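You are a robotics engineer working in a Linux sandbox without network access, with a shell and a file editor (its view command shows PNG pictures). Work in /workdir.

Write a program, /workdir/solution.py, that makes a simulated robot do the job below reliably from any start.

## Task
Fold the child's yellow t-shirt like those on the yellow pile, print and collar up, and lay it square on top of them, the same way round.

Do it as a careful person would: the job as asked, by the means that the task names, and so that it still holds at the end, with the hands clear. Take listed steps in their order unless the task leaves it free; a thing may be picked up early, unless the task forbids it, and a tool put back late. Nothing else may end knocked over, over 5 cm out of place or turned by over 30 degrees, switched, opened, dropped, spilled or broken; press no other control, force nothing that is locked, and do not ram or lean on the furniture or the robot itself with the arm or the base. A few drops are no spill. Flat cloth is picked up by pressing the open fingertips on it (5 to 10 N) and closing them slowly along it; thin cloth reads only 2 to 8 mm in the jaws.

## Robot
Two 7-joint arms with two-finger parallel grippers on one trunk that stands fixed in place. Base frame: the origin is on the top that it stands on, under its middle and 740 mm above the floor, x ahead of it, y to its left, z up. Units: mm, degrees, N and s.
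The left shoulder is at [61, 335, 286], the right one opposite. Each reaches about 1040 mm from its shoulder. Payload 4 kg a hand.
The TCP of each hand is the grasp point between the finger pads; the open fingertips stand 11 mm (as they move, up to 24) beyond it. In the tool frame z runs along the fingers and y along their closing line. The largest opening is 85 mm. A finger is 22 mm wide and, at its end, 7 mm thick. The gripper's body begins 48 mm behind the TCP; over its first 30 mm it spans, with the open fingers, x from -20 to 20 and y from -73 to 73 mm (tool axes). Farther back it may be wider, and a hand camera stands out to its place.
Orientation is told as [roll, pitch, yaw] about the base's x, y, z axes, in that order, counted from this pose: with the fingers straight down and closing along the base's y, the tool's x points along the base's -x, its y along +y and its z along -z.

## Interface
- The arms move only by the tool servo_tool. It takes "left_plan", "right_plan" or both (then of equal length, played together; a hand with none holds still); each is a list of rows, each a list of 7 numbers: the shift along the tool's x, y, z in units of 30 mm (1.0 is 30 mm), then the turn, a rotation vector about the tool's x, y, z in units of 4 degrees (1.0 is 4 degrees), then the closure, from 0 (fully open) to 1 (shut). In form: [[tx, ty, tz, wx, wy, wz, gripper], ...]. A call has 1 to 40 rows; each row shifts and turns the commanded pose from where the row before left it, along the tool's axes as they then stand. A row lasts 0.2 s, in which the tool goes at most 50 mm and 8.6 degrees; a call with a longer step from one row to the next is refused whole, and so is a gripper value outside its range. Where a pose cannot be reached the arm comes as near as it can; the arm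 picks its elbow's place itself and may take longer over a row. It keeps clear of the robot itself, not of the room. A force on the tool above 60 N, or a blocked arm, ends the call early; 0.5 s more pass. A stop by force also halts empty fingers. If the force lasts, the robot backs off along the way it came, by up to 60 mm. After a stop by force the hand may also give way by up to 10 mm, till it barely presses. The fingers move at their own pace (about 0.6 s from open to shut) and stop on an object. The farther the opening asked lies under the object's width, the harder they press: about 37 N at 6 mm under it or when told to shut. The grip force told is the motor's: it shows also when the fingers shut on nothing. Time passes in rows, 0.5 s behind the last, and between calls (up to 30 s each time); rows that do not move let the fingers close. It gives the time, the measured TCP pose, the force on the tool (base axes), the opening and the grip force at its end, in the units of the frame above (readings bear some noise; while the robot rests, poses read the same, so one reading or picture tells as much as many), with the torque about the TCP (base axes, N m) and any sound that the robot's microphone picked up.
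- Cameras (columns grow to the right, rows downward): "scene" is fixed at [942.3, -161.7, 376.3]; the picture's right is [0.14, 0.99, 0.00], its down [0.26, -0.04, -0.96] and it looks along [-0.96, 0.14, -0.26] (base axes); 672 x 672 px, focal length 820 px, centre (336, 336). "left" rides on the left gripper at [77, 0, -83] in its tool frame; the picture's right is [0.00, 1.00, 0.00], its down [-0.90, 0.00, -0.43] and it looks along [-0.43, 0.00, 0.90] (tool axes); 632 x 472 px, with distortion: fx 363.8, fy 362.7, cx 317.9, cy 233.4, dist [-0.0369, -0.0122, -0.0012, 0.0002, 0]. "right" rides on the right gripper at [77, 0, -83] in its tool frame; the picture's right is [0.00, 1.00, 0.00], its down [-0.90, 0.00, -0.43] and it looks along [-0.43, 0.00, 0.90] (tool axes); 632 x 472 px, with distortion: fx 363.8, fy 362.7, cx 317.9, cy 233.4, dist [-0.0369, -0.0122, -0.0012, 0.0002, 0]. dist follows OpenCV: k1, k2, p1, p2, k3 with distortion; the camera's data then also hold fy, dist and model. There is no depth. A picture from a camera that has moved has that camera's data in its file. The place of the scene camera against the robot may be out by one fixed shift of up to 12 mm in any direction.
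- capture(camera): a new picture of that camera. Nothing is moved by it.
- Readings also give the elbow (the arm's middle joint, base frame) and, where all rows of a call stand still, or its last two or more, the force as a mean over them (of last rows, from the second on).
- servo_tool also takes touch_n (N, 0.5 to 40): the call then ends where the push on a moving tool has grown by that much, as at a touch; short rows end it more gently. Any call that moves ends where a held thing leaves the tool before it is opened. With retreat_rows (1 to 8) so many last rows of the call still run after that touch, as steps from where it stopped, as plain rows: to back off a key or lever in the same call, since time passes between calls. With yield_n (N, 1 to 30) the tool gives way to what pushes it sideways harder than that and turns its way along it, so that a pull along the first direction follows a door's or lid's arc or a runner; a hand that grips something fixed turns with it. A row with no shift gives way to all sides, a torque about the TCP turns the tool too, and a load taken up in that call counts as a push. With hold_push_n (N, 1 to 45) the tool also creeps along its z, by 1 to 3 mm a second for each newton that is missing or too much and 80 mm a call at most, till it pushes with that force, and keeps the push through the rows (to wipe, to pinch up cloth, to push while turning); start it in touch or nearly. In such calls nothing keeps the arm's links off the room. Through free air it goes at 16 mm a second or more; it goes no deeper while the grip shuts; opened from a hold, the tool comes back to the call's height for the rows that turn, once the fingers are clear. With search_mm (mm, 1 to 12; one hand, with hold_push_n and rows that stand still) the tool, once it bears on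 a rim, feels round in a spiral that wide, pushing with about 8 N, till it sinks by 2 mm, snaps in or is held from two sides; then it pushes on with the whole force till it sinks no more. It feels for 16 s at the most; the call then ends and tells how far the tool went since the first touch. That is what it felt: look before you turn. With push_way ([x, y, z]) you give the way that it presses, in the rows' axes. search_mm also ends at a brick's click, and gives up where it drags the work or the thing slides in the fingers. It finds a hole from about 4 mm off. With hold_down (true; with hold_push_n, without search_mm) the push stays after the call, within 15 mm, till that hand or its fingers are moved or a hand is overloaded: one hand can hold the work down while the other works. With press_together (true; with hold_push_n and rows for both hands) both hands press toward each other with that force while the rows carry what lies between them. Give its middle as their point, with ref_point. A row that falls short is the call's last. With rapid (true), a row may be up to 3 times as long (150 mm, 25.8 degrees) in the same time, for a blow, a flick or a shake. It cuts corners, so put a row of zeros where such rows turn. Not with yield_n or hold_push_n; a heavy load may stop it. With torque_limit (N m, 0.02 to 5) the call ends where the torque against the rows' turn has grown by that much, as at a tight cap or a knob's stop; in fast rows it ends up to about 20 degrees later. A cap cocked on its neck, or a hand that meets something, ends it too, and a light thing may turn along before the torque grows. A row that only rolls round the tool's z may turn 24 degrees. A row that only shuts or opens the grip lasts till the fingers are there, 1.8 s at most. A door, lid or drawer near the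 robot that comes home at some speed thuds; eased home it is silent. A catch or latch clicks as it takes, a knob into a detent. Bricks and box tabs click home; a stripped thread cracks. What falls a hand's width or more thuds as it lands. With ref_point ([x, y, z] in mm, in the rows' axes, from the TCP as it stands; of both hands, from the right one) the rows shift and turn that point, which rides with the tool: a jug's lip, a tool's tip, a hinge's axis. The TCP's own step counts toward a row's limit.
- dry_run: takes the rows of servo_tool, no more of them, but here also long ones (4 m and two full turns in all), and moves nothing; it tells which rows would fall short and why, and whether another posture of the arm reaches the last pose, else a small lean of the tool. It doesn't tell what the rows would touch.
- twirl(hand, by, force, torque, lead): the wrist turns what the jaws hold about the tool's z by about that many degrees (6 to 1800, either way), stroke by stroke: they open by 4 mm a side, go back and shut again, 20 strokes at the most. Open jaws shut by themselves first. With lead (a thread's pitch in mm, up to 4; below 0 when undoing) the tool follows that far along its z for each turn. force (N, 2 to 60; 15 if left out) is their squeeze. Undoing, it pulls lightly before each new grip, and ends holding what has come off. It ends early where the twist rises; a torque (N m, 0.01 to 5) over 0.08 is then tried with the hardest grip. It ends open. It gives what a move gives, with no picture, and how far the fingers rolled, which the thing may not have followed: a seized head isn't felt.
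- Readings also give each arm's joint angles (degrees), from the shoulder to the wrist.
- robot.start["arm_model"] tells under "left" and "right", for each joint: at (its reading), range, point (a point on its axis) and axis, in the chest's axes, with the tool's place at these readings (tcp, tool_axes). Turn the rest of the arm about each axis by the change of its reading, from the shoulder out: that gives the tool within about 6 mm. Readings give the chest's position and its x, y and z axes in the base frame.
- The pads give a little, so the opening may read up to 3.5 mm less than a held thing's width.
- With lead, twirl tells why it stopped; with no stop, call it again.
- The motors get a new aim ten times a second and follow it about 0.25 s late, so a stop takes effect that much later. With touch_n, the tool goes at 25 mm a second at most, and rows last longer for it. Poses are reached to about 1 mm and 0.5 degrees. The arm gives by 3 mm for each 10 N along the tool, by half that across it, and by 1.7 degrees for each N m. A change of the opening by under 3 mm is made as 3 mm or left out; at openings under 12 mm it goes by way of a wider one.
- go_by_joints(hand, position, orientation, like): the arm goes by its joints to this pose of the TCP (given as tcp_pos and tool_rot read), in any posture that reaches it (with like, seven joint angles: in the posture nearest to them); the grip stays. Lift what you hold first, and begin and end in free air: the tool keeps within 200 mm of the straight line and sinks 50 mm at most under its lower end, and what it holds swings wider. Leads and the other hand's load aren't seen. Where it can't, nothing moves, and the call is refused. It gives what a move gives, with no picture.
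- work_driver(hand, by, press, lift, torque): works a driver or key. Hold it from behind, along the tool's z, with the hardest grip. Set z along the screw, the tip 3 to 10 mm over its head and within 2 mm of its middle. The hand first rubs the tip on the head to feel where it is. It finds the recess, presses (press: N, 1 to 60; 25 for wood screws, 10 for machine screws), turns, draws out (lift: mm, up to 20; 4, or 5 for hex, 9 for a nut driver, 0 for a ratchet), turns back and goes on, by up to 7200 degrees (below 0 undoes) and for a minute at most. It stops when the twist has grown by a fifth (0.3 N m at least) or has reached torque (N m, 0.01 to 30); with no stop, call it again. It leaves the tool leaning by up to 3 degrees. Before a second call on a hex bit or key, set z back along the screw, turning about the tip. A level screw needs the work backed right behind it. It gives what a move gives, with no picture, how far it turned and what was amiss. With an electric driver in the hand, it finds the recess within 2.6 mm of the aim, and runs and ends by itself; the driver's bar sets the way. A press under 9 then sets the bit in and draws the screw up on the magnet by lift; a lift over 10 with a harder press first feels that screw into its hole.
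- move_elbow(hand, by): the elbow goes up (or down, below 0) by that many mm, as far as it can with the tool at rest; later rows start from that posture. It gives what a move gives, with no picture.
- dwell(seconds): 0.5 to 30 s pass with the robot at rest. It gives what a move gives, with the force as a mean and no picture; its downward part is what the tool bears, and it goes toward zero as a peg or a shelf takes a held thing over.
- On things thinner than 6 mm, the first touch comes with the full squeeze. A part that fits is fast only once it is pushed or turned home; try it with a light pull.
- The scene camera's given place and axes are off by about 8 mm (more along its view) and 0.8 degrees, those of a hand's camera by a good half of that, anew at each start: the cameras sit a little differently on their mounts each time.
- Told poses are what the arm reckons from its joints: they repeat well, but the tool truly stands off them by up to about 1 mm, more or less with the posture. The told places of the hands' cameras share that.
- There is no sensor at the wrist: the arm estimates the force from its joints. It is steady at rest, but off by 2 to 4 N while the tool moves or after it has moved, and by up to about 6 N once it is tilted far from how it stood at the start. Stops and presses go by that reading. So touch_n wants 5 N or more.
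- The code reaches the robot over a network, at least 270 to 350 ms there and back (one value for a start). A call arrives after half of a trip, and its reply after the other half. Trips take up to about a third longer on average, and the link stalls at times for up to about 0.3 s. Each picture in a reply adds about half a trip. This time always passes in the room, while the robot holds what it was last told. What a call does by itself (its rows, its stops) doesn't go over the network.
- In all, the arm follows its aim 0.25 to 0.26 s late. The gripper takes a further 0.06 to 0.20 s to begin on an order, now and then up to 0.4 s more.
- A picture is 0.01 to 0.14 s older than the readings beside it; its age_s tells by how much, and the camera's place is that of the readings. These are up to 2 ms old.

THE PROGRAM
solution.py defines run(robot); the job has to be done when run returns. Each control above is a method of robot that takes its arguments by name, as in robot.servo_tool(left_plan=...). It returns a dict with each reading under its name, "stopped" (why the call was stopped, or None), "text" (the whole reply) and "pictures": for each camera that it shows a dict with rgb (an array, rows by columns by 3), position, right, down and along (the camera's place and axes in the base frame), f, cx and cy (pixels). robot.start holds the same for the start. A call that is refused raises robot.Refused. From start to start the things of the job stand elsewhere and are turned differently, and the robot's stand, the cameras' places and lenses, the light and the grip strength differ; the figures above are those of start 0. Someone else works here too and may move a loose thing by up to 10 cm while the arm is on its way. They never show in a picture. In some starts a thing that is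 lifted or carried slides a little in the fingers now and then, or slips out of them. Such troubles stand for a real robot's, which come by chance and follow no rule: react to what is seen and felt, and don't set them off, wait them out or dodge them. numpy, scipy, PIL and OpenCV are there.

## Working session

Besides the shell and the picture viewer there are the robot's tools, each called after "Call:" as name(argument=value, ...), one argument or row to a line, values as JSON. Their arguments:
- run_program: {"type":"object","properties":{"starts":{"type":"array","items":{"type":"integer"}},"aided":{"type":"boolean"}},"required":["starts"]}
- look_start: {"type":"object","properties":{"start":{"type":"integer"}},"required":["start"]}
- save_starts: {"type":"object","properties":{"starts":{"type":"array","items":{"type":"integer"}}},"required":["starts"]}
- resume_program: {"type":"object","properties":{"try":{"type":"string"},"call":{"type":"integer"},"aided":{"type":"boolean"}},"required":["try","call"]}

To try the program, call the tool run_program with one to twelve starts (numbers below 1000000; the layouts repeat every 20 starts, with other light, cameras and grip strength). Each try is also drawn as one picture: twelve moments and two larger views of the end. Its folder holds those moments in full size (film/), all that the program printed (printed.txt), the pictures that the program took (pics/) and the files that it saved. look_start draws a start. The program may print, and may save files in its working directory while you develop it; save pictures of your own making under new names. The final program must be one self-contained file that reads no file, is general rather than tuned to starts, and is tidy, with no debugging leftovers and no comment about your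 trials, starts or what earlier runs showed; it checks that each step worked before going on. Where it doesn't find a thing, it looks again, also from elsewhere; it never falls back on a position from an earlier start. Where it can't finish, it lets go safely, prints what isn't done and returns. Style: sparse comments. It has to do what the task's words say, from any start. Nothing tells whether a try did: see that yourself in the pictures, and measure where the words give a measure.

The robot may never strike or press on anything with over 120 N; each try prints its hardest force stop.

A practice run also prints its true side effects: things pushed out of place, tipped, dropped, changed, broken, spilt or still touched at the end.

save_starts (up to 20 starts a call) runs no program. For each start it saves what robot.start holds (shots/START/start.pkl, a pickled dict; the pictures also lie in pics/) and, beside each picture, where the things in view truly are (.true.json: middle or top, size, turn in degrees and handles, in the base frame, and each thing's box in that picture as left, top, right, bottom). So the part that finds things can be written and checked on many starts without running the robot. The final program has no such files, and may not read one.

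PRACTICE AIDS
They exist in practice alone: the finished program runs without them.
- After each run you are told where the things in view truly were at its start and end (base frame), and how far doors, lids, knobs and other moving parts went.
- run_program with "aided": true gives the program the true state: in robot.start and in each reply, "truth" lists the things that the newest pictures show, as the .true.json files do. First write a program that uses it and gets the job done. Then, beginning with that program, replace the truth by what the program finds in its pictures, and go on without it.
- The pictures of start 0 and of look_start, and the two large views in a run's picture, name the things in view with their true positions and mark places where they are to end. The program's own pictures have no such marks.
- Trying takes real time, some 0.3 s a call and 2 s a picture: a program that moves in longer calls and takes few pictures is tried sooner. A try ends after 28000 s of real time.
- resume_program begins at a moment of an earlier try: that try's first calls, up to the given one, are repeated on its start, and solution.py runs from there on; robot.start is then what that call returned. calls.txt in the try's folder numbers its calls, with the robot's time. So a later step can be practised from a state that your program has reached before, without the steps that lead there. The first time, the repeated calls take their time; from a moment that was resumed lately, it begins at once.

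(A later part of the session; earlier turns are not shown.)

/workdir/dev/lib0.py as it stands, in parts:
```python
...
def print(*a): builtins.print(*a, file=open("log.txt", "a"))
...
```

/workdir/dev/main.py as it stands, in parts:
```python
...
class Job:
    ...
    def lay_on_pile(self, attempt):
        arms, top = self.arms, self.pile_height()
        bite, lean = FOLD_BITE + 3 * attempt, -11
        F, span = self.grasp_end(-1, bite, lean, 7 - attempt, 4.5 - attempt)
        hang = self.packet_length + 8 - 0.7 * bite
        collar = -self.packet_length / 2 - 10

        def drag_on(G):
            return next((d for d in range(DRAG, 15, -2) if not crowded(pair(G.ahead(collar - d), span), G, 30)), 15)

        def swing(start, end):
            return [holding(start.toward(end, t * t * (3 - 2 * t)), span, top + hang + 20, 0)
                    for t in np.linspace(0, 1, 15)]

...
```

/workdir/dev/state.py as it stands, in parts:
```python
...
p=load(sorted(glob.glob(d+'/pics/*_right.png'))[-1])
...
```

Call:
run_program(
  starts=[513004,524008,535009,546012,557014,568015,579016,581019,592013,603017,614011,625002],
)

```text
start 513004: the program ran to its end; ended at 205 s after 83 calls; force stops 0; side effects: none; picture: runs/027_start513004/film.png
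truly, at the start (base frame, mm): yellow t-shirt middle [255.0, 10.0, 2.0], its own corners (two of the hem, then the upper outer ends) [[460.0, 161.0, 2.0], [460.0, -141.0, 3.0], [154.0, -220.0, 3.0], [154.0, 240.0, 3.0]], the middle of its top edge [75.0, 10.0, 2.0], 100% lying open; folded yellow t-shirt middle [361.0, 334.0, 30.0], turned 98.0 degrees; folded yellow t-shirt middle [368.0, 329.0, 10.0], turned 96.0 degrees; indigo packet middle [265.0, -510.0, 11.0], turned 98.0 degrees
truly, at the end (base frame, mm): yellow t-shirt middle [366.0, 338.0, 53.0], its own corners (two of the hem, then the upper outer ends) [[287.0, 293.0, 47.0], [280.0, 376.0, 50.0], [324.0, 295.0, 56.0], [312.0, 369.0, 56.0]], the middle of its top edge [263.0, 330.0, 42.0], 29% lying open; indigo packet middle [265.0, -510.0, 11.0], turned 98.0 degrees; brown mailer right inner wall middle [338.0, -623.0, 2.0], turned to 0.0 degrees (shut 90.0, open 0.0); brown mailer right wall top middle [338.0, -658.0, 2.0], turned to 0.0 degrees (shut 90.0, open 0.0); brown mailer right front ear middle [426.0, -705.0, 2.0], turned to -0.0 degrees (shut 90.0, open 0.0); brown mailer right outer wall middle [338.0, -694.0, 2.0], turned to -0.0 degrees (shut 90.0, open 0.0)
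truly, parts that move: brown mailer right inner wall turns from 90 (shut) to 0 (open) degrees: 0 at the start, 0 to 0 on the way, 0 at the end; brown mailer right wall top turns from 90 (shut) to 0 (open) degrees: 0 at the start, 0 to 0 on the way, 0 at the end; brown mailer right front ear turns from 90 (shut) to 0 (open) degrees: -0 at the start, -0 to -0 on the way, -0 at the end; brown mailer right outer wall turns from 90 (shut) to 0 (open) degrees: -0 at the start, -0 to -0 on the way, -0 at the end
The shirt lies folded on the pile.

start 524008: the program ran to its end; ended at 204 s after 85 calls; force stops 0; side effects: none; picture: runs/027_start524008/film.png
truly, at the start (base frame, mm): yellow t-shirt middle [305.0, 10.0, 2.0], its own corners (two of the hem, then the upper outer ends) [[510.0, 161.0, 2.0], [510.0, -141.0, 3.0], [204.0, -220.0, 3.0], [204.0, 240.0, 3.0]], the middle of its top edge [125.0, 10.0, 2.0], 100% lying open; folded yellow t-shirt middle [419.0, 268.0, 30.0], turned 90.0 degrees; folded yellow t-shirt middle [425.0, 262.0, 10.0], turned 87.0 degrees
truly, at the end (base frame, mm): yellow t-shirt middle [426.0, 270.0, 52.0], its own corners (two of the hem, then the upper outer ends) [[345.0, 242.0, 49.0], [353.0, 312.0, 52.0], [370.0, 244.0, 55.0], [387.0, 310.0, 52.0]], the middle of its top edge [322.0, 266.0, 42.0], 30% lying open; folded yellow t-shirt middle [419.0, 268.0, 30.0], turned 90.0 degrees; folded yellow t-shirt middle [425.0, 262.0, 10.0], turned 87.0 degrees; indigo packet middle [315.0, -510.0, 11.0], turned 98.0 degrees; brown mailer right inner wall middle [388.0, -623.0, 2.0], turned to 0.0 degrees (shut 90.0, open 0.0); brown mailer right wall top middle [388.0, -658.0, 2.0], turned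 to 0.0 degrees (shut 90.0, open 0.0); brown mailer right outer wall middle [388.0, -694.0, 2.0], turned to -0.0 degrees (shut 90.0, open 0.0); brown mailer right front ear middle [476.0, -705.0, 2.0], turned to -0.0 degrees (shut 90.0, open 0.0); brown mailer right back ear middle [300.0, -705.0, 2.0], turned to 0.0 degrees (shut 90.0, open 0.0)
truly, parts that move: brown mailer right inner wall turns from 90 (shut) to 0 (open) degrees: 0 at the start, 0 to 0 on the way, 0 at the end; brown mailer right wall top turns from 90 (shut) to 0 (open) degrees: 0 at the start, 0 to 0 on the way, 0 at the end; brown mailer right outer wall turns from 90 (shut) to 0 (open) degrees: -0 at the start, -0 to -0 on the way, -0 at the end; brown mailer right front ear turns from 90 (shut) to 0 (open) degrees: -0 at the start, -0 to -0 on the way, -0 at the end; brown mailer right back ear turns from 90 (shut) to 0 (open) degrees: 0 at the start, 0 to 0 on the way, 0 at the end
The shirt lies folded on the pile.

start 535009: the program ran to its end; ended at 206 s after 83 calls; force stops 0; side effects: none; picture: runs/027_start535009/film.png
truly, at the start (base frame, mm): yellow t-shirt middle [255.0, 10.0, 2.0], its own corners (two of the hem, then the upper outer ends) [[460.0, 161.0, 2.0], [460.0, -141.0, 3.0], [154.0, -220.0, 3.0], [154.0, 240.0, 3.0]], the middle of its top edge [75.0, 10.0, 2.0], 100% lying open; folded yellow t-shirt middle [359.0, 349.0, 30.0], turned 102.0 degrees; folded yellow t-shirt middle [367.0, 344.0, 10.0], turned 99.0 degrees
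truly, at the end (base frame, mm): yellow t-shirt middle [360.0, 350.0, 54.0], its own corners (two of the hem, then the upper outer ends) [[293.0, 287.0, 50.0], [287.0, 369.0, 46.0], [314.0, 302.0, 62.0], [311.0, 381.0, 60.0]], the middle of its top edge [257.0, 330.0, 36.0], 30% lying open; folded yellow t-shirt middle [360.0, 349.0, 30.0], turned 102.0 degrees; folded yellow t-shirt middle [367.0, 344.0, 10.0], turned 99.0 degrees; indigo packet middle [265.0, -510.0, 11.0], turned 98.0 degrees; brown mailer right inner wall middle [338.0, -623.0, 2.0], turned to 0.0 degrees (shut 90.0, open 0.0); brown mailer right wall top middle [338.0, -658.0, 2.0], turned to 0.0 degrees (shut 90.0, open 0.0); brown mailer right front ear middle [426.0, -705.0, 2.0], turned to -0.0 degrees (shut 90.0, open 0.0); brown mailer right outer wall middle [338.0, -694.0, 2.0], turned to -0.0 degrees (shut 90.0, open 0.0)
truly, parts that move: brown mailer right inner wall turns from 90 (shut) to 0 (open) degrees: 0 at the start, 0 to 0 on the way, 0 at the end; brown mailer right wall top turns from 90 (shut) to 0 (open) degrees: 0 at the start, 0 to 0 on the way, 0 at the end; brown mailer right front ear turns from 90 (shut) to 0 (open) degrees: -0 at the start, -0 to -0 on the way, -0 at the end; brown mailer right outer wall turns from 90 (shut) to 0 (open) degrees: -0 at the start, -0 to -0 on the way, -0 at the end
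The shirt lies folded on the pile.

start 546012: the program ran to its end; ended at 220 s after 87 calls; force stops 0; side effects: none; picture: runs/027_start546012/film.png
truly, at the start (base frame, mm): yellow t-shirt middle [269.0, -92.0, 2.0], its own corners (two of the hem, then the upper outer ends) [[479.0, 52.0, 2.0], [469.0, -249.0, 3.0], [160.0, -318.0, 3.0], [176.0, 142.0, 3.0]], the middle of its top edge [89.0, -86.0, 2.0], 100% lying open; folded yellow t-shirt middle [358.0, 305.0, 30.0], turned 85.0 degrees; folded yellow t-shirt middle [364.0, 299.0, 10.0], turned 83.0 degrees; indigo packet middle [315.0, -560.0, 11.0], turned 98.0 degrees
truly, at the end (base frame, mm): yellow t-shirt middle [370.0, 304.0, 53.0], its own corners (two of the hem, then the upper outer ends) [[279.0, 280.0, 48.0], [297.0, 345.0, 52.0], [330.0, 265.0, 56.0], [330.0, 349.0, 59.0]], the middle of its top edge [268.0, 313.0, 42.0], 28% lying open; folded yellow t-shirt middle [358.0, 305.0, 30.0], turned 85.0 degrees; folded yellow t-shirt middle [364.0, 299.0, 10.0], turned 83.0 degrees; indigo packet middle [315.0, -560.0, 11.0], turned 98.0 degrees; brown mailer right inner wall middle [388.0, -673.0, 2.0], turned to 0.0 degrees (shut 90.0, open 0.0); brown mailer right wall top middle [388.0, -708.0, 2.0], turned to 0.0 degrees (shut 90.0, open 0.0)
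truly, parts that move: brown mailer right inner wall turns from 90 (shut) to 0 (open) degrees: 0 at the start, 0 to 0 on the way, 0 at the end; brown mailer right wall top turns from 90 (shut) to 0 (open) degrees: 0 at the start, 0 to 0 on the way, 0 at the end
The shirt lies folded on the pile.

start 557014: the program ran to its end; ended at 208 s after 85 calls; force stops 0; side effects: none; picture: runs/027_start557014/film.png
truly, at the start (base frame, mm): yellow t-shirt middle [305.0, 10.0, 2.0], its own corners (two of the hem, then the upper outer ends) [[510.0, 161.0, 2.0], [510.0, -141.0, 3.0], [204.0, -220.0, 3.0], [204.0, 240.0, 3.0]], the middle of its top edge [125.0, 10.0, 2.0], 100% lying open; folded yellow t-shirt middle [410.0, 355.0, 30.0], turned 104.0 degrees; folded yellow t-shirt middle [417.0, 351.0, 10.0], turned 101.0 degrees
truly, at the end (base frame, mm): yellow t-shirt middle [424.0, 353.0, 53.0], its own corners (two of the hem, then the upper outer ends) [[351.0, 300.0, 45.0], [346.0, 373.0, 49.0], [385.0, 313.0, 57.0], [369.0, 368.0, 61.0]], the middle of its top edge [327.0, 326.0, 42.0], 30% lying open; folded yellow t-shirt middle [410.0, 355.0, 30.0], turned 104.0 degrees; folded yellow t-shirt middle [417.0, 351.0, 10.0], turned 101.0 degrees; indigo packet middle [315.0, -510.0, 11.0], turned 98.0 degrees; brown mailer right inner wall middle [388.0, -623.0, 2.0], turned to 0.0 degrees (shut 90.0, open 0.0); brown mailer right wall top middle [388.0, -658.0, 2.0], turned to 0.0 degrees (shut 90.0, open 0.0); brown mailer right outer wall middle [388.0, -694.0, 2.0], turned to -0.0 degrees (shut 90.0, open 0.0); brown mailer right front ear middle [476.0, -705.0, 2.0], turned to -0.0 degrees (shut 90.0, open 0.0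); brown mailer right back ear middle [300.0, -705.0, 2.0], turned to 0.0 degrees (shut 90.0, open 0.0)
truly, parts that move: brown mailer right inner wall turns from 90 (shut) to 0 (open) degrees: 0 at the start, 0 to 0 on the way, 0 at the end; brown mailer right wall top turns from 90 (shut) to 0 (open) degrees: 0 at the start, 0 to 0 on the way, 0 at the end; brown mailer right outer wall turns from 90 (shut) to 0 (open) degrees: -0 at the start, -0 to -0 on the way, -0 at the end; brown mailer right front ear turns from 90 (shut) to 0 (open) degrees: -0 at the start, -0 to -0 on the way, -0 at the end; brown mailer right back ear turns from 90 (shut) to 0 (open) degrees: 0 at the start, 0 to 0 on the way, 0 at the end
The shirt lies folded on the pile.

start 568015: the program ran to its end; ended at 200 s after 83 calls; force stops 0; side effects: none; picture: runs/027_start568015/film.png
truly, at the start (base frame, mm): yellow t-shirt middle [255.0, 10.0, 2.0], its own corners (two of the hem, then the upper outer ends) [[460.0, 161.0, 2.0], [460.0, -141.0, 3.0], [154.0, -220.0, 3.0], [154.0, 240.0, 3.0]], the middle of its top edge [75.0, 10.0, 2.0], 100% lying open; folded yellow t-shirt middle [363.0, 282.0, 30.0], turned 100.0 degrees; folded yellow t-shirt middle [370.0, 277.0, 10.0], turned 98.0 degrees
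truly, at the end (base frame, mm): yellow t-shirt middle [370.0, 287.0, 52.0], its own corners (two of the hem, then the upper outer ends) [[297.0, 246.0, 49.0], [290.0, 300.0, 51.0], [329.0, 256.0, 58.0], [325.0, 322.0, 51.0]], the middle of its top edge [265.0, 280.0, 42.0], 30% lying open; folded yellow t-shirt middle [363.0, 282.0, 30.0], turned 100.0 degrees; folded yellow t-shirt middle [370.0, 277.0, 10.0], turned 98.0 degrees; indigo packet middle [265.0, -510.0, 11.0], turned 98.0 degrees; brown mailer right inner wall middle [338.0, -623.0, 2.0], turned to 0.0 degrees (shut 90.0, open 0.0); brown mailer right wall top middle [338.0, -658.0, 2.0], turned to 0.0 degrees (shut 90.0, open 0.0); brown mailer right front ear middle [426.0, -705.0, 2.0], turned to -0.0 degrees (shut 90.0, open 0.0); brown mailer right outer wall middle [338.0, -694.0, 2.0], turned to -0.0 degrees (shut 90.0, open 0.0)
truly, parts that move: brown mailer right inner wall turns from 90 (shut) to 0 (open) degrees: 0 at the start, 0 to 0 on the way, 0 at the end; brown mailer right wall top turns from 90 (shut) to 0 (open) degrees: 0 at the start, 0 to 0 on the way, 0 at the end; brown mailer right front ear turns from 90 (shut) to 0 (open) degrees: -0 at the start, -0 to -0 on the way, -0 at the end; brown mailer right outer wall turns from 90 (shut) to 0 (open) degrees: -0 at the start, -0 to -0 on the way, -0 at the end
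The shirt lies folded on the pile.

start 579016: the program ran to its end; ended at 208 s after 83 calls; force stops 0; side effects: none; picture: runs/027_start579016/film.png
truly, at the start (base frame, mm): yellow t-shirt middle [305.0, 60.0, 2.0], its own corners (two of the hem, then the upper outer ends) [[510.0, 211.0, 2.0], [510.0, -91.0, 3.0], [204.0, -170.0, 3.0], [204.0, 290.0, 3.0]], the middle of its top edge [125.0, 60.0, 2.0], 100% lying open; folded yellow t-shirt middle [379.0, 393.0, 30.0], turned 86.0 degrees; folded yellow t-shirt middle [385.0, 387.0, 10.0], turned 84.0 degrees
truly, at the end (base frame, mm): yellow t-shirt middle [387.0, 392.0, 53.0], its own corners (two of the hem, then the upper outer ends) [[306.0, 367.0, 47.0], [319.0, 426.0, 49.0], [331.0, 374.0, 58.0], [347.0, 430.0, 63.0]], the middle of its top edge [282.0, 406.0, 42.0], 30% lying open; folded yellow t-shirt middle [380.0, 393.0, 30.0], turned 86.0 degrees; folded yellow t-shirt middle [385.0, 387.0, 10.0], turned 84.0 degrees; indigo packet middle [315.0, -460.0, 11.0], turned 98.0 degrees; brown mailer right inner wall middle [388.0, -573.0, 2.0], turned to 0.0 degrees (shut 90.0, open 0.0); brown mailer right wall top middle [388.0, -608.0, 2.0], turned to 0.0 degrees (shut 90.0, open 0.0); brown mailer right outer wall middle [388.0, -644.0, 2.0], turned to -0.0 degrees (shut 90.0, open 0.0); brown mailer right front ear middle [476.0, -655.0, 2.0], turned to -0.0 degrees (shut 90.0, open 0.0); brown mailer right back ear middle [300.0, -655.0, 2.0], turned to 0.0 degrees (shut 90.0, open 0.0)
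truly, parts that move: brown mailer right inner wall turns from 90 (shut) to 0 (open) degrees: 0 at the start, 0 to 0 on the way, 0 at the end; brown mailer right wall top turns from 90 (shut) to 0 (open) degrees: 0 at the start, 0 to 0 on the way, 0 at the end; brown mailer right outer wall turns from 90 (shut) to 0 (open) degrees: -0 at the start, -0 to -0 on the way, -0 at the end; brown mailer right front ear turns from 90 (shut) to 0 (open) degrees: -0 at the start, -0 to -0 on the way, -0 at the end; brown mailer right back ear turns from 90 (shut) to 0 (open) degrees: 0 at the start, 0 to 0 on the way, 0 at the end
The shirt lies folded on the pile.

start 581019: the program ran to its end; ended at 211 s after 85 calls; force stops 0; side effects: none; picture: runs/027_start581019/film.png
truly, at the start (base frame, mm): yellow t-shirt middle [255.0, -40.0, 2.0], its own corners (two of the hem, then the upper outer ends) [[460.0, 111.0, 2.0], [460.0, -191.0, 3.0], [154.0, -270.0, 3.0], [154.0, 190.0, 3.0]], the middle of its top edge [75.0, -40.0, 2.0], 100% lying open; folded yellow t-shirt middle [342.0, 262.0, 30.0], turned 99.0 degrees; folded yellow t-shirt middle [349.0, 257.0, 10.0], turned 97.0 degrees
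truly, at the end (base frame, mm): yellow t-shirt middle [343.0, 266.0, 51.0], its own corners (two of the hem, then the upper outer ends) [[264.0, 213.0, 48.0], [257.0, 284.0, 50.0], [295.0, 226.0, 56.0], [302.0, 300.0, 52.0]], the middle of its top edge [242.0, 254.0, 40.0], 30% lying open; folded yellow t-shirt middle [342.0, 262.0, 30.0], turned 99.0 degrees; folded yellow t-shirt middle [349.0, 257.0, 10.0], turned 97.0 degrees; indigo packet middle [265.0, -560.0, 11.0], turned 98.0 degrees; brown mailer right inner wall middle [338.0, -673.0, 2.0], turned to 0.0 degrees (shut 90.0, open 0.0); brown mailer right wall top middle [338.0, -708.0, 2.0], turned to 0.0 degrees (shut 90.0, open 0.0)
truly, parts that move: brown mailer right inner wall turns from 90 (shut) to 0 (open) degrees: 0 at the start, 0 to 0 on the way, 0 at the end; brown mailer right wall top turns from 90 (shut) to 0 (open) degrees: 0 at the start, 0 to 0 on the way, 0 at the end
The shirt lies folded on the pile.

start 592013: the program ran to its end; ended at 211 s after 83 calls; force stops 0; side effects: none; picture: runs/027_start592013/film.png
truly, at the start (base frame, mm): yellow t-shirt middle [305.0, 10.0, 2.0], its own corners (two of the hem, then the upper outer ends) [[510.0, 161.0, 2.0], [510.0, -141.0, 3.0], [204.0, -220.0, 3.0], [204.0, 240.0, 3.0]], the middle of its top edge [125.0, 10.0, 2.0], 100% lying open; folded yellow t-shirt middle [395.0, 359.0, 30.0], turned 73.0 degrees; folded yellow t-shirt middle [399.0, 352.0, 10.0], turned 71.0 degrees
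truly, at the end (base frame, mm): yellow t-shirt middle [414.0, 353.0, 54.0], its own corners (two of the hem, then the upper outer ends) [[322.0, 350.0, 45.0], [365.0, 406.0, 52.0], [368.0, 314.0, 61.0], [376.0, 395.0, 62.0]], the middle of its top edge [311.0, 374.0, 42.0], 29% lying open; folded yellow t-shirt middle [396.0, 359.0, 30.0], turned 73.0 degrees; folded yellow t-shirt middle [400.0, 352.0, 10.0], turned 71.0 degrees; indigo packet middle [315.0, -510.0, 11.0], turned 98.0 degrees; brown mailer right inner wall middle [388.0, -623.0, 2.0], turned to 0.0 degrees (shut 90.0, open 0.0); brown mailer right wall top middle [388.0, -658.0, 2.0], turned to 0.0 degrees (shut 90.0, open 0.0); brown mailer right outer wall middle [388.0, -694.0, 2.0], turned to -0.0 degrees (shut 90.0, open 0.0); brown mailer right front ear middle [476.0, -705.0, 2.0], turned to -0.0 degrees (shut 90.0, open 0.0); brown mailer right back ear middle [300.0, -705.0, 2.0], turned to 0.0 degrees (shut 90.0, open 0.0)
truly, parts that move: brown mailer right inner wall turns from 90 (shut) to 0 (open) degrees: 0 at the start, 0 to 0 on the way, 0 at the end; brown mailer right wall top turns from 90 (shut) to 0 (open) degrees: 0 at the start, 0 to 0 on the way, 0 at the end; brown mailer right outer wall turns from 90 (shut) to 0 (open) degrees: -0 at the start, -0 to -0 on the way, -0 at the end; brown mailer right front ear turns from 90 (shut) to 0 (open) degrees: -0 at the start, -0 to -0 on the way, -0 at the end; brown mailer right back ear turns from 90 (shut) to 0 (open) degrees: 0 at the start, 0 to 0 on the way, 0 at the end
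The shirt lies folded on the pile.

start 603017: the program ran to its end; ended at 211 s after 83 calls; force stops 0; side effects: none; picture: runs/027_start603017/film.png
truly, at the start (base frame, mm): yellow t-shirt middle [255.0, 10.0, 2.0], its own corners (two of the hem, then the upper outer ends) [[460.0, 161.0, 2.0], [460.0, -141.0, 3.0], [154.0, -220.0, 3.0], [154.0, 240.0, 3.0]], the middle of its top edge [75.0, 10.0, 2.0], 100% lying open; folded yellow t-shirt middle [364.0, 332.0, 30.0], turned 86.0 degrees; folded yellow t-shirt middle [369.0, 326.0, 10.0], turned 83.0 degrees
truly, at the end (base frame, mm): yellow t-shirt middle [372.0, 338.0, 52.0], its own corners (two of the hem, then the upper outer ends) [[286.0, 308.0, 47.0], [297.0, 372.0, 48.0], [322.0, 309.0, 60.0], [340.0, 377.0, 59.0]], the middle of its top edge [269.0, 355.0, 42.0], 30% lying open; folded yellow t-shirt middle [364.0, 332.0, 30.0], turned 86.0 degrees; folded yellow t-shirt middle [369.0, 326.0, 10.0], turned 83.0 degrees; indigo packet middle [265.0, -510.0, 11.0], turned 98.0 degrees; brown mailer right inner wall middle [338.0, -623.0, 2.0], turned to 0.0 degrees (shut 90.0, open 0.0); brown mailer right wall top middle [338.0, -658.0, 2.0], turned to 0.0 degrees (shut 90.0, open 0.0); brown mailer right front ear middle [426.0, -705.0, 2.0], turned to -0.0 degrees (shut 90.0, open 0.0); brown mailer right outer wall middle [338.0, -694.0, 2.0], turned to -0.0 degrees (shut 90.0, open 0.0)
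truly, parts that move: brown mailer right inner wall turns from 90 (shut) to 0 (open) degrees: 0 at the start, 0 to 0 on the way, 0 at the end; brown mailer right wall top turns from 90 (shut) to 0 (open) degrees: 0 at the start, 0 to 0 on the way, 0 at the end; brown mailer right front ear turns from 90 (shut) to 0 (open) degrees: -0 at the start, -0 to -0 on the way, -0 at the end; brown mailer right outer wall turns from 90 (shut) to 0 (open) degrees: -0 at the start, -0 to -0 on the way, -0 at the end
The shirt lies folded on the pile.

start 614011: the program ran to its end; ended at 224 s after 85 calls; force stops 0; side effects: none; picture: runs/027_start614011/film.png
truly, at the start (base frame, mm): yellow t-shirt middle [255.0, 110.0, 2.0], its own corners (two of the hem, then the upper outer ends) [[460.0, 261.0, 2.0], [460.0, -41.0, 3.0], [154.0, -120.0, 3.0], [154.0, 340.0, 3.0]], the middle of its top edge [75.0, 110.0, 2.0], 100% lying open; folded yellow t-shirt middle [351.0, 400.0, 30.0], turned 93.0 degrees; folded yellow t-shirt middle [357.0, 394.0, 10.0], turned 90.0 degrees
truly, at the end (base frame, mm): yellow t-shirt middle [366.0, 400.0, 53.0], its own corners (two of the hem, then the upper outer ends) [[283.0, 365.0, 48.0], [291.0, 434.0, 53.0], [315.0, 365.0, 60.0], [331.0, 438.0, 61.0]], the middle of its top edge [265.0, 382.0, 42.0], 29% lying open; folded yellow t-shirt middle [351.0, 400.0, 30.0], turned 93.0 degrees; folded yellow t-shirt middle [357.0, 394.0, 10.0], turned 90.0 degrees; indigo packet middle [265.0, -410.0, 11.0], turned 98.0 degrees; brown mailer right inner wall middle [338.0, -523.0, 2.0], turned to 0.0 degrees (shut 90.0, open 0.0); brown mailer right wall top middle [338.0, -558.0, 2.0], turned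 to 0.0 degrees (shut 90.0, open 0.0); brown mailer right front ear middle [426.0, -605.0, 2.0], turned to -0.0 degrees (shut 90.0, open 0.0); brown mailer right outer wall middle [338.0, -594.0, 2.0], turned to -0.0 degrees (shut 90.0, open 0.0); brown mailer right back ear middle [250.0, -605.0, 2.0], turned to 0.0 degrees (shut 90.0, open 0.0); brown mailer front wall middle [427.0, -720.0, 2.0], turned to 0.0 degrees (shut 90.0, open 0.0); brown mailer middle [338.0, -720.0, 2.0], turned 90.0 degrees
truly, parts that move: brown mailer right inner wall turns from 90 (shut) to 0 (open) degrees: 0 at the start, 0 to 0 on the way, 0 at the end; brown mailer right front ear turns from 90 (shut) to 0 (open) degrees: -0 at the start, -0 to -0 on the way, -0 at the end; brown mailer right wall top turns from 90 (shut) to 0 (open) degrees: 0 at the start, 0 to 0 on the way, 0 at the end; brown mailer right outer wall turns from 90 (shut) to 0 (open) degrees: -0 at the start, -0 to -0 on the way, -0 at the end; brown mailer right back ear turns from 90 (shut) to 0 (open) degrees: 0 at the start, 0 to 0 on the way, 0 at the end; brown mailer front wall turns from 90 (shut) to 0 (open) degrees: 0 at the start, 0 to 0 on the way, 0 at the end
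The shirt lies folded on the pile.

start 625002: the program ran to its end; ended at 204 s after 83 calls; force stops 0; side effects: none; picture: runs/027_start625002/film.png
truly, at the start (base frame, mm): yellow t-shirt middle [255.0, 10.0, 2.0], its own corners (two of the hem, then the upper outer ends) [[460.0, 161.0, 2.0], [460.0, -141.0, 3.0], [154.0, -220.0, 3.0], [154.0, 240.0, 3.0]], the middle of its top edge [75.0, 10.0, 2.0], 100% lying open; folded yellow t-shirt middle [357.0, 339.0, 30.0], turned 88.0 degrees; folded yellow t-shirt middle [363.0, 333.0, 10.0], turned 85.0 degrees
truly, at the end (base frame, mm): yellow t-shirt middle [367.0, 339.0, 52.0], its own corners (two of the hem, then the upper outer ends) [[280.0, 315.0, 49.0], [283.0, 397.0, 48.0], [322.0, 303.0, 60.0], [325.0, 379.0, 48.0]], the middle of its top edge [267.0, 345.0, 43.0], 30% lying open; indigo packet middle [265.0, -510.0, 11.0], turned 98.0 degrees; brown mailer right inner wall middle [338.0, -623.0, 2.0], turned to 0.0 degrees (shut 90.0, open 0.0); brown mailer right wall top middle [338.0, -658.0, 2.0], turned to 0.0 degrees (shut 90.0, open 0.0); brown mailer right front ear middle [426.0, -705.0, 2.0], turned to -0.0 degrees (shut 90.0, open 0.0); brown mailer right outer wall middle [338.0, -694.0, 2.0], turned to -0.0 degrees (shut 90.0, open 0.0)
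truly, parts that move: brown mailer right inner wall turns from 90 (shut) to 0 (open) degrees: 0 at the start, 0 to 0 on the way, 0 at the end; brown mailer right wall top turns from 90 (shut) to 0 (open) degrees: 0 at the start, 0 to 0 on the way, 0 at the end; brown mailer right front ear turns from 90 (shut) to 0 (open) degrees: -0 at the start, -0 to -0 on the way, -0 at the end; brown mailer right outer wall turns from 90 (shut) to 0 (open) degrees: -0 at the start, -0 to -0 on the way, -0 at the end
The shirt lies folded on the pile.
```

```bash
cd /workdir && python dev/edges2.py runs/027_* ; python dev/measure.py runs/027_*; python dev/ends.py v/a.jpg 4 1.3 runs/027_*
```

```text
513004  collar   9.7 fold   2.3 left   7.6 right  -2.6 | length +12.0 width  +5.0 | out of own side:  6.0  4.0
524008  collar   9.4 fold   3.6 left  11.4 right   1.6 | length +13.0 width +13.0 | out of own side:  7.0  3.0
535009  collar  10.3 fold  -0.3 left   8.2 right   0.8 | length +10.0 width  +9.0 | out of own side:  7.0  4.0
546012  collar   0.2 fold   4.8 left  -2.8 right  -1.2 | length  +5.0 width  -4.0 | out of own side:  4.0  3.0
557014  collar   0.4 fold   8.6 left  -3.2 right  10.2 | length  +9.0 width  +7.0 | out of own side:  2.0  7.0
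568015  collar   6.6 fold   1.4 left   7.3 right  -6.3 | length  +8.0 width  +1.0 | out of own side:  4.0  3.0
579016  collar   8.6 fold   5.4 left   6.4 right   0.6 | length +14.0 width  +7.0 | out of own side:  5.0  3.0
581019  collar   7.0 fold  -4.0 left   9.7 right  -6.7 | length  +3.0 width  +3.0 | out of own side:  8.0  3.0
592013  collar  -6.7 fold  10.2 left  -6.6 right   1.6 | length  +3.5 width  -5.0 | out of own side:  3.0  5.0
603017  collar   7.9 fold   4.1 left  13.1 right  -9.1 | length +12.0 width  +4.0 | out of own side:  5.0  2.0
614011  collar  -0.2 fold   8.2 left  -0.2 right   2.2 | length  +8.0 width  +2.0 | out of own side:  4.0  4.0
625002  collar  -1.9 fold   2.9 left   6.2 right  -0.2 | length  +1.0 width  +6.0 | out of own side:  9.0  4.0
mean [ 4.3  3.9  4.8 -0.8  8.2  4.   5.3  3.8]
min  [-6.7 -4.  -6.6 -9.1  1.  -5.   2.   2. ]
max  [10.3 10.2 13.1 10.2 14.  13.   9.   7. ]
runs/027_start625002   L 2 pile 357,339, -2  print at  -4.5  -3.3  axis  -2.9 cross  -1.5  scale [1.01 1.06]   (model [26.  4.] 1.0 -0.9)
runs/027_start513004   L 4 pile 361,334,  8  print at -14.0   2.5  axis  -4.6 cross  -2.0  scale [1.04 1.06]   (model [34. -1.] 2.0 0.0)
runs/027_start524008   L 8 pile 419,268,  0  print at -13.8  -2.5  axis  -0.8 cross   1.2  scale [1.03 1.06]   (model [36.  2.] 1.3 -0.7)
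runs/027_start535009   L 9 pile 359,349, 12  print at -23.9   0.7  axis  -2.1 cross  -0.2  scale [1.04 1.07]   (model [27.  1.] 1.0 -0.9)
runs/027_start614011   L11 pile 351,400,  3  print at  -4.8  -9.3  axis   1.1 cross   4.7  scale [1.02 1.06]   (model [23. -1.] 1.5 -0.3)
runs/027_start546012   L12 pile 358,305, -5  print at  -8.8  -3.2  axis  -2.1 cross  -0.3  scale [1.02 1.05]   (model [33.  3.] 2.0 0.2)
runs/027_start592013   L13 pile 395,359,-17  print at  -4.2  -6.0  axis   2.6 cross   4.1  scale [1.01 1.07]   (model [36. -1.] 1.2 -0.6)
runs/027_start557014   L14 pile 410,355, 14  print at  -6.2  -5.1  axis   1.1 cross   2.4  scale [1.03 1.07]   (model [27.  8.] 1.3 -0.7)
runs/027_start568015   L15 pile 363,282, 10  print at -14.3   3.8  axis  -7.6 cross  -5.3  scale [1.04 1.05]   (model [30.  1.] 1.8 -0.1)
runs/027_start579016   L16 pile 379,393, -4  print at -16.9   0.5  axis  -4.6 cross  -1.1  scale [1.03 1.07]   (model [30.  2.] 2.2 0.3)
runs/027_start603017   L17 pile 364,332, -4  print at -13.3   8.4  axis  -5.5 cross  -3.0  scale [1.03 1.07]   (model [31.  3.] 1.0 -0.8)
runs/027_start581019   L19 pile 342,262,  9  print at -15.8   3.4  axis  -3.4 cross  -1.2  scale [1.03 1.06]   (model [27. -6.] 2.1 0.2)
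```

View /workdir/v/a.jpg

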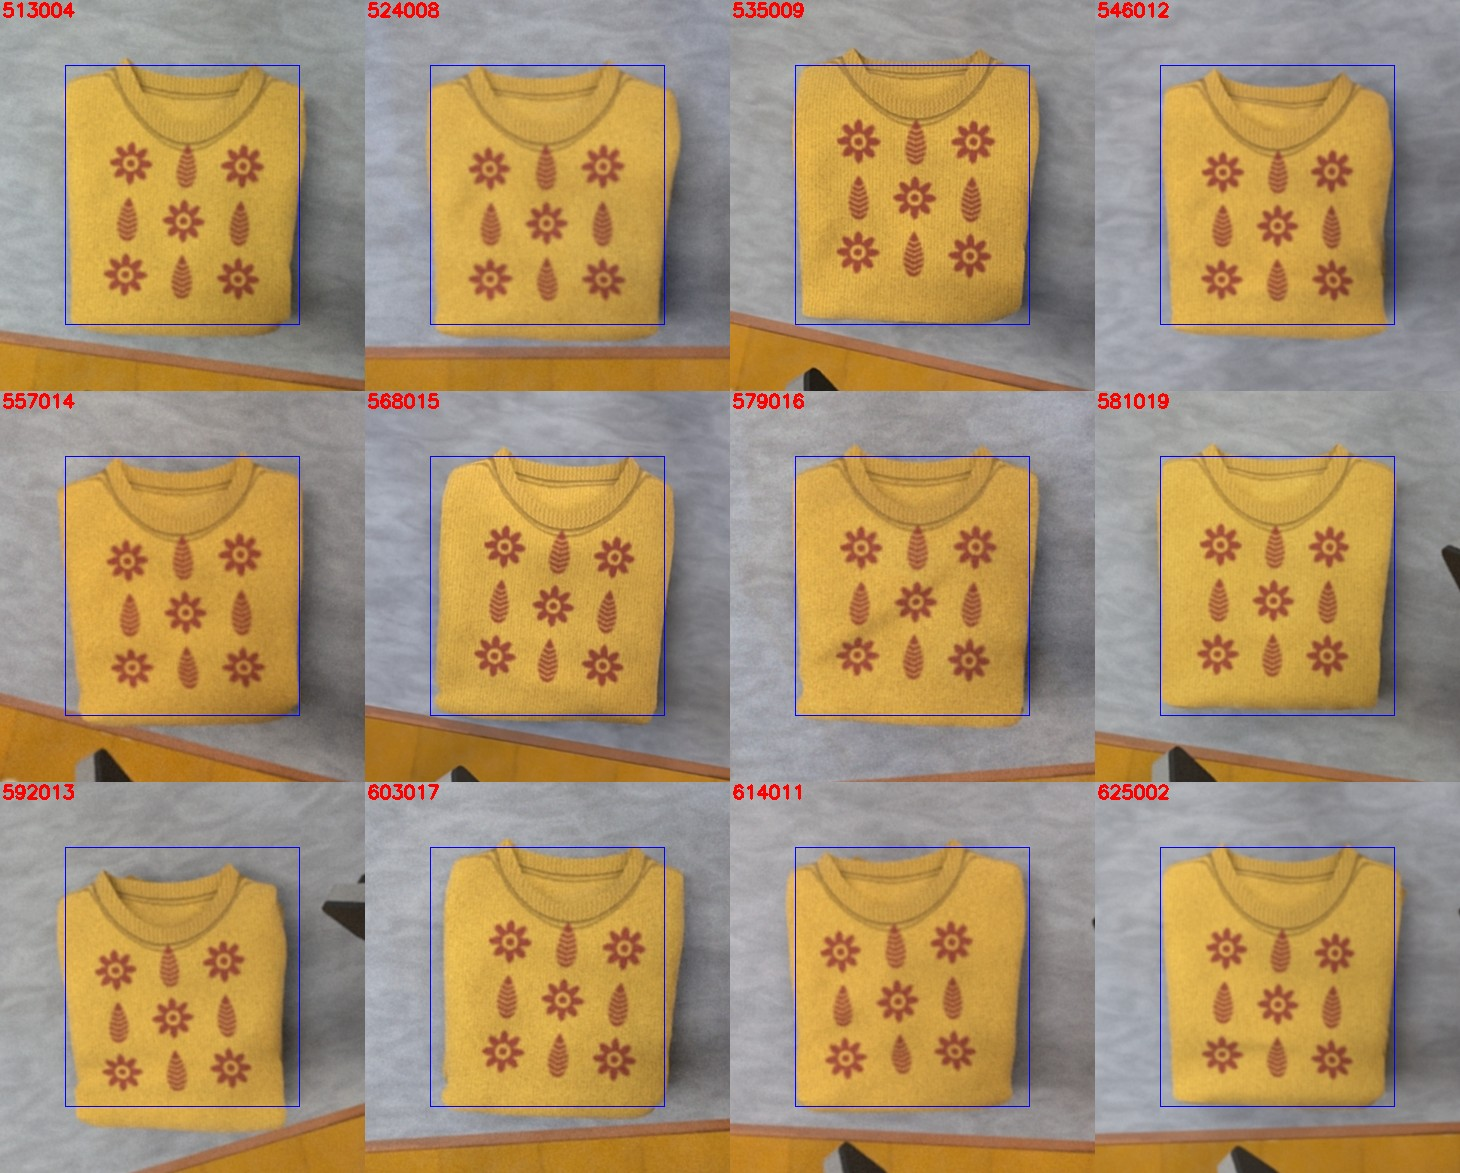

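```bash
cd /workdir && for d in runs/027_*; do echo -n "${d##*start} "; python dev/state.py $d | cut -d'}' -f1; done > /tmp/st.txt; python - <<'E'
import ast,numpy as np
PILE={0:(367,256,-1),1:(305,425,-14),2:(357,339,-2),3:(282,363,13),4:(361,334,8),5:(283,353,10),6:(394,356,-22),7:(416,368,9),8:(419,268,0),9:(359,349,12),10:(304,421,-16),11:(351,400,3),12:(358,305,-5),13:(395,359,-17),14:(410,355,14),15:(363,282,10),16:(379,393,-4),17:(364,332,-4),18:(417,229,7),19:(342,262,9)}
END={513004:(366,338,263,330),524008:(426,270,322,266),535009:(360,350,257,330),546012:(370,304,268,313),557014:(424,353,327,326),568015:(370,287,265,280),579016:(387,392,282,406),581019:(343,266,242,254),592013:(414,353,311,374),603017:(372,338,269,355),614011:(366,400,265,382),625002:(367,339,267,345)}
for l in open('/tmp/st.txt'):
    k,s=l.split(' ',1); k=int(k); s=ast.literal_eval(s.strip()+'}'); x,y,w=PILE[k%20]; c,n=np.cos(np.radians(w)),np.sin(np.radians(w))
    f=lambda p:np.round([(p[0]-x)*c+(p[1]-y)*n,-(p[0]-x)*n+(p[1]-y)*c],1)
    print(k,'G err',f(s['G']),round(s['G'][2]-w,1),'L',s['L'],'top',s['top'],'mid',f(END[k]),'neck',f(END[k][2:]))
E
```

```text
513004 G err [0.7 1.3] -0.0 L 195.96 top 33.7 mid [5.5 3.3] neck [-97.6   9.7]
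524008 G err [-0.6  1.3] -1.0 L 193.59 top 39.0 mid [7. 2.] neck [-97.  -2.]
535009 G err [1.7 0.9] -0.8 L 196.83 top 41.4 mid [1.2 0.8] neck [-103.7    2.6]
546012 G err [0.9 0.6] -0.6 L 195.92 top 39.3 mid [12.  0.] neck [-90.4   0.1]
557014 G err [2.  1.3] -0.6 L 195.06 top 38.5 mid [13.1 -5.3] neck [-87.6  -8.1]
568015 G err [0.9 1. ] -0.2 L 198.27 top 34.1 mid [7.8 3.7] neck [-96.9  15. ]
579016 G err [ 0.2 -0.4] -0.3 L 197.99 top 39.6 mid [ 8.1 -0.4] neck [-97.7   6.2]
581019 G err [0.1 2.3] 0.3 L 195.61 top 34.2 mid [1.6 3.8] neck [-100.     7.7]
592013 G err [3.1 1.1] -0.8 L 197.06 top 40.0 mid [19.9 -0.2] neck [-84.7 -10.2]
603017 G err [-0.3  2.4] -0.2 L 198.65 top 34.3 mid [7.6 6.5] neck [-96.4  16.3]
614011 G err [0.7 0.6] -0.6 L 197.92 top 37.5 mid [15.  -0.8] neck [-86.8 -13.5]
625002 G err [1.5 0.3] -0.5 L 193.38 top 32.6 mid [10.   0.3] neck [-90.2   2.9]
```

```bash
cd /workdir && sed -i 's|collar = -self.packet_length / 2 - 10|collar = -self.packet_length / 2 - 12|' dev/main.py && cp dev/main.py dev/main_v8.py && cp dev/main.py solution.py && python -c "import solution" && diff dev/main_v6.py solution.py
```

```text
27,28c27,29
< TAPER = 8  # the creases close in toward the hem, so that it stays hidden under the chest
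< DRAG = 45  # how far the collar is drawn in on the pile
---
> TAPER = 10  # the creases close in toward the hem, so that it stays hidden under the chest
> DRAG = 35  # how far the collar is drawn in on the pile
> DIP = 25  # how far the collar first hangs below the pile's top, whose edge then sweeps the hem back
764c765
<                                 top + hang * high + 16 * t - 0.7 * drag * (1 - t), 20 * t))
---
>                                 top + hang * high + 16 * t - DIP * (1 - t) ** 3, 20 * t))
```

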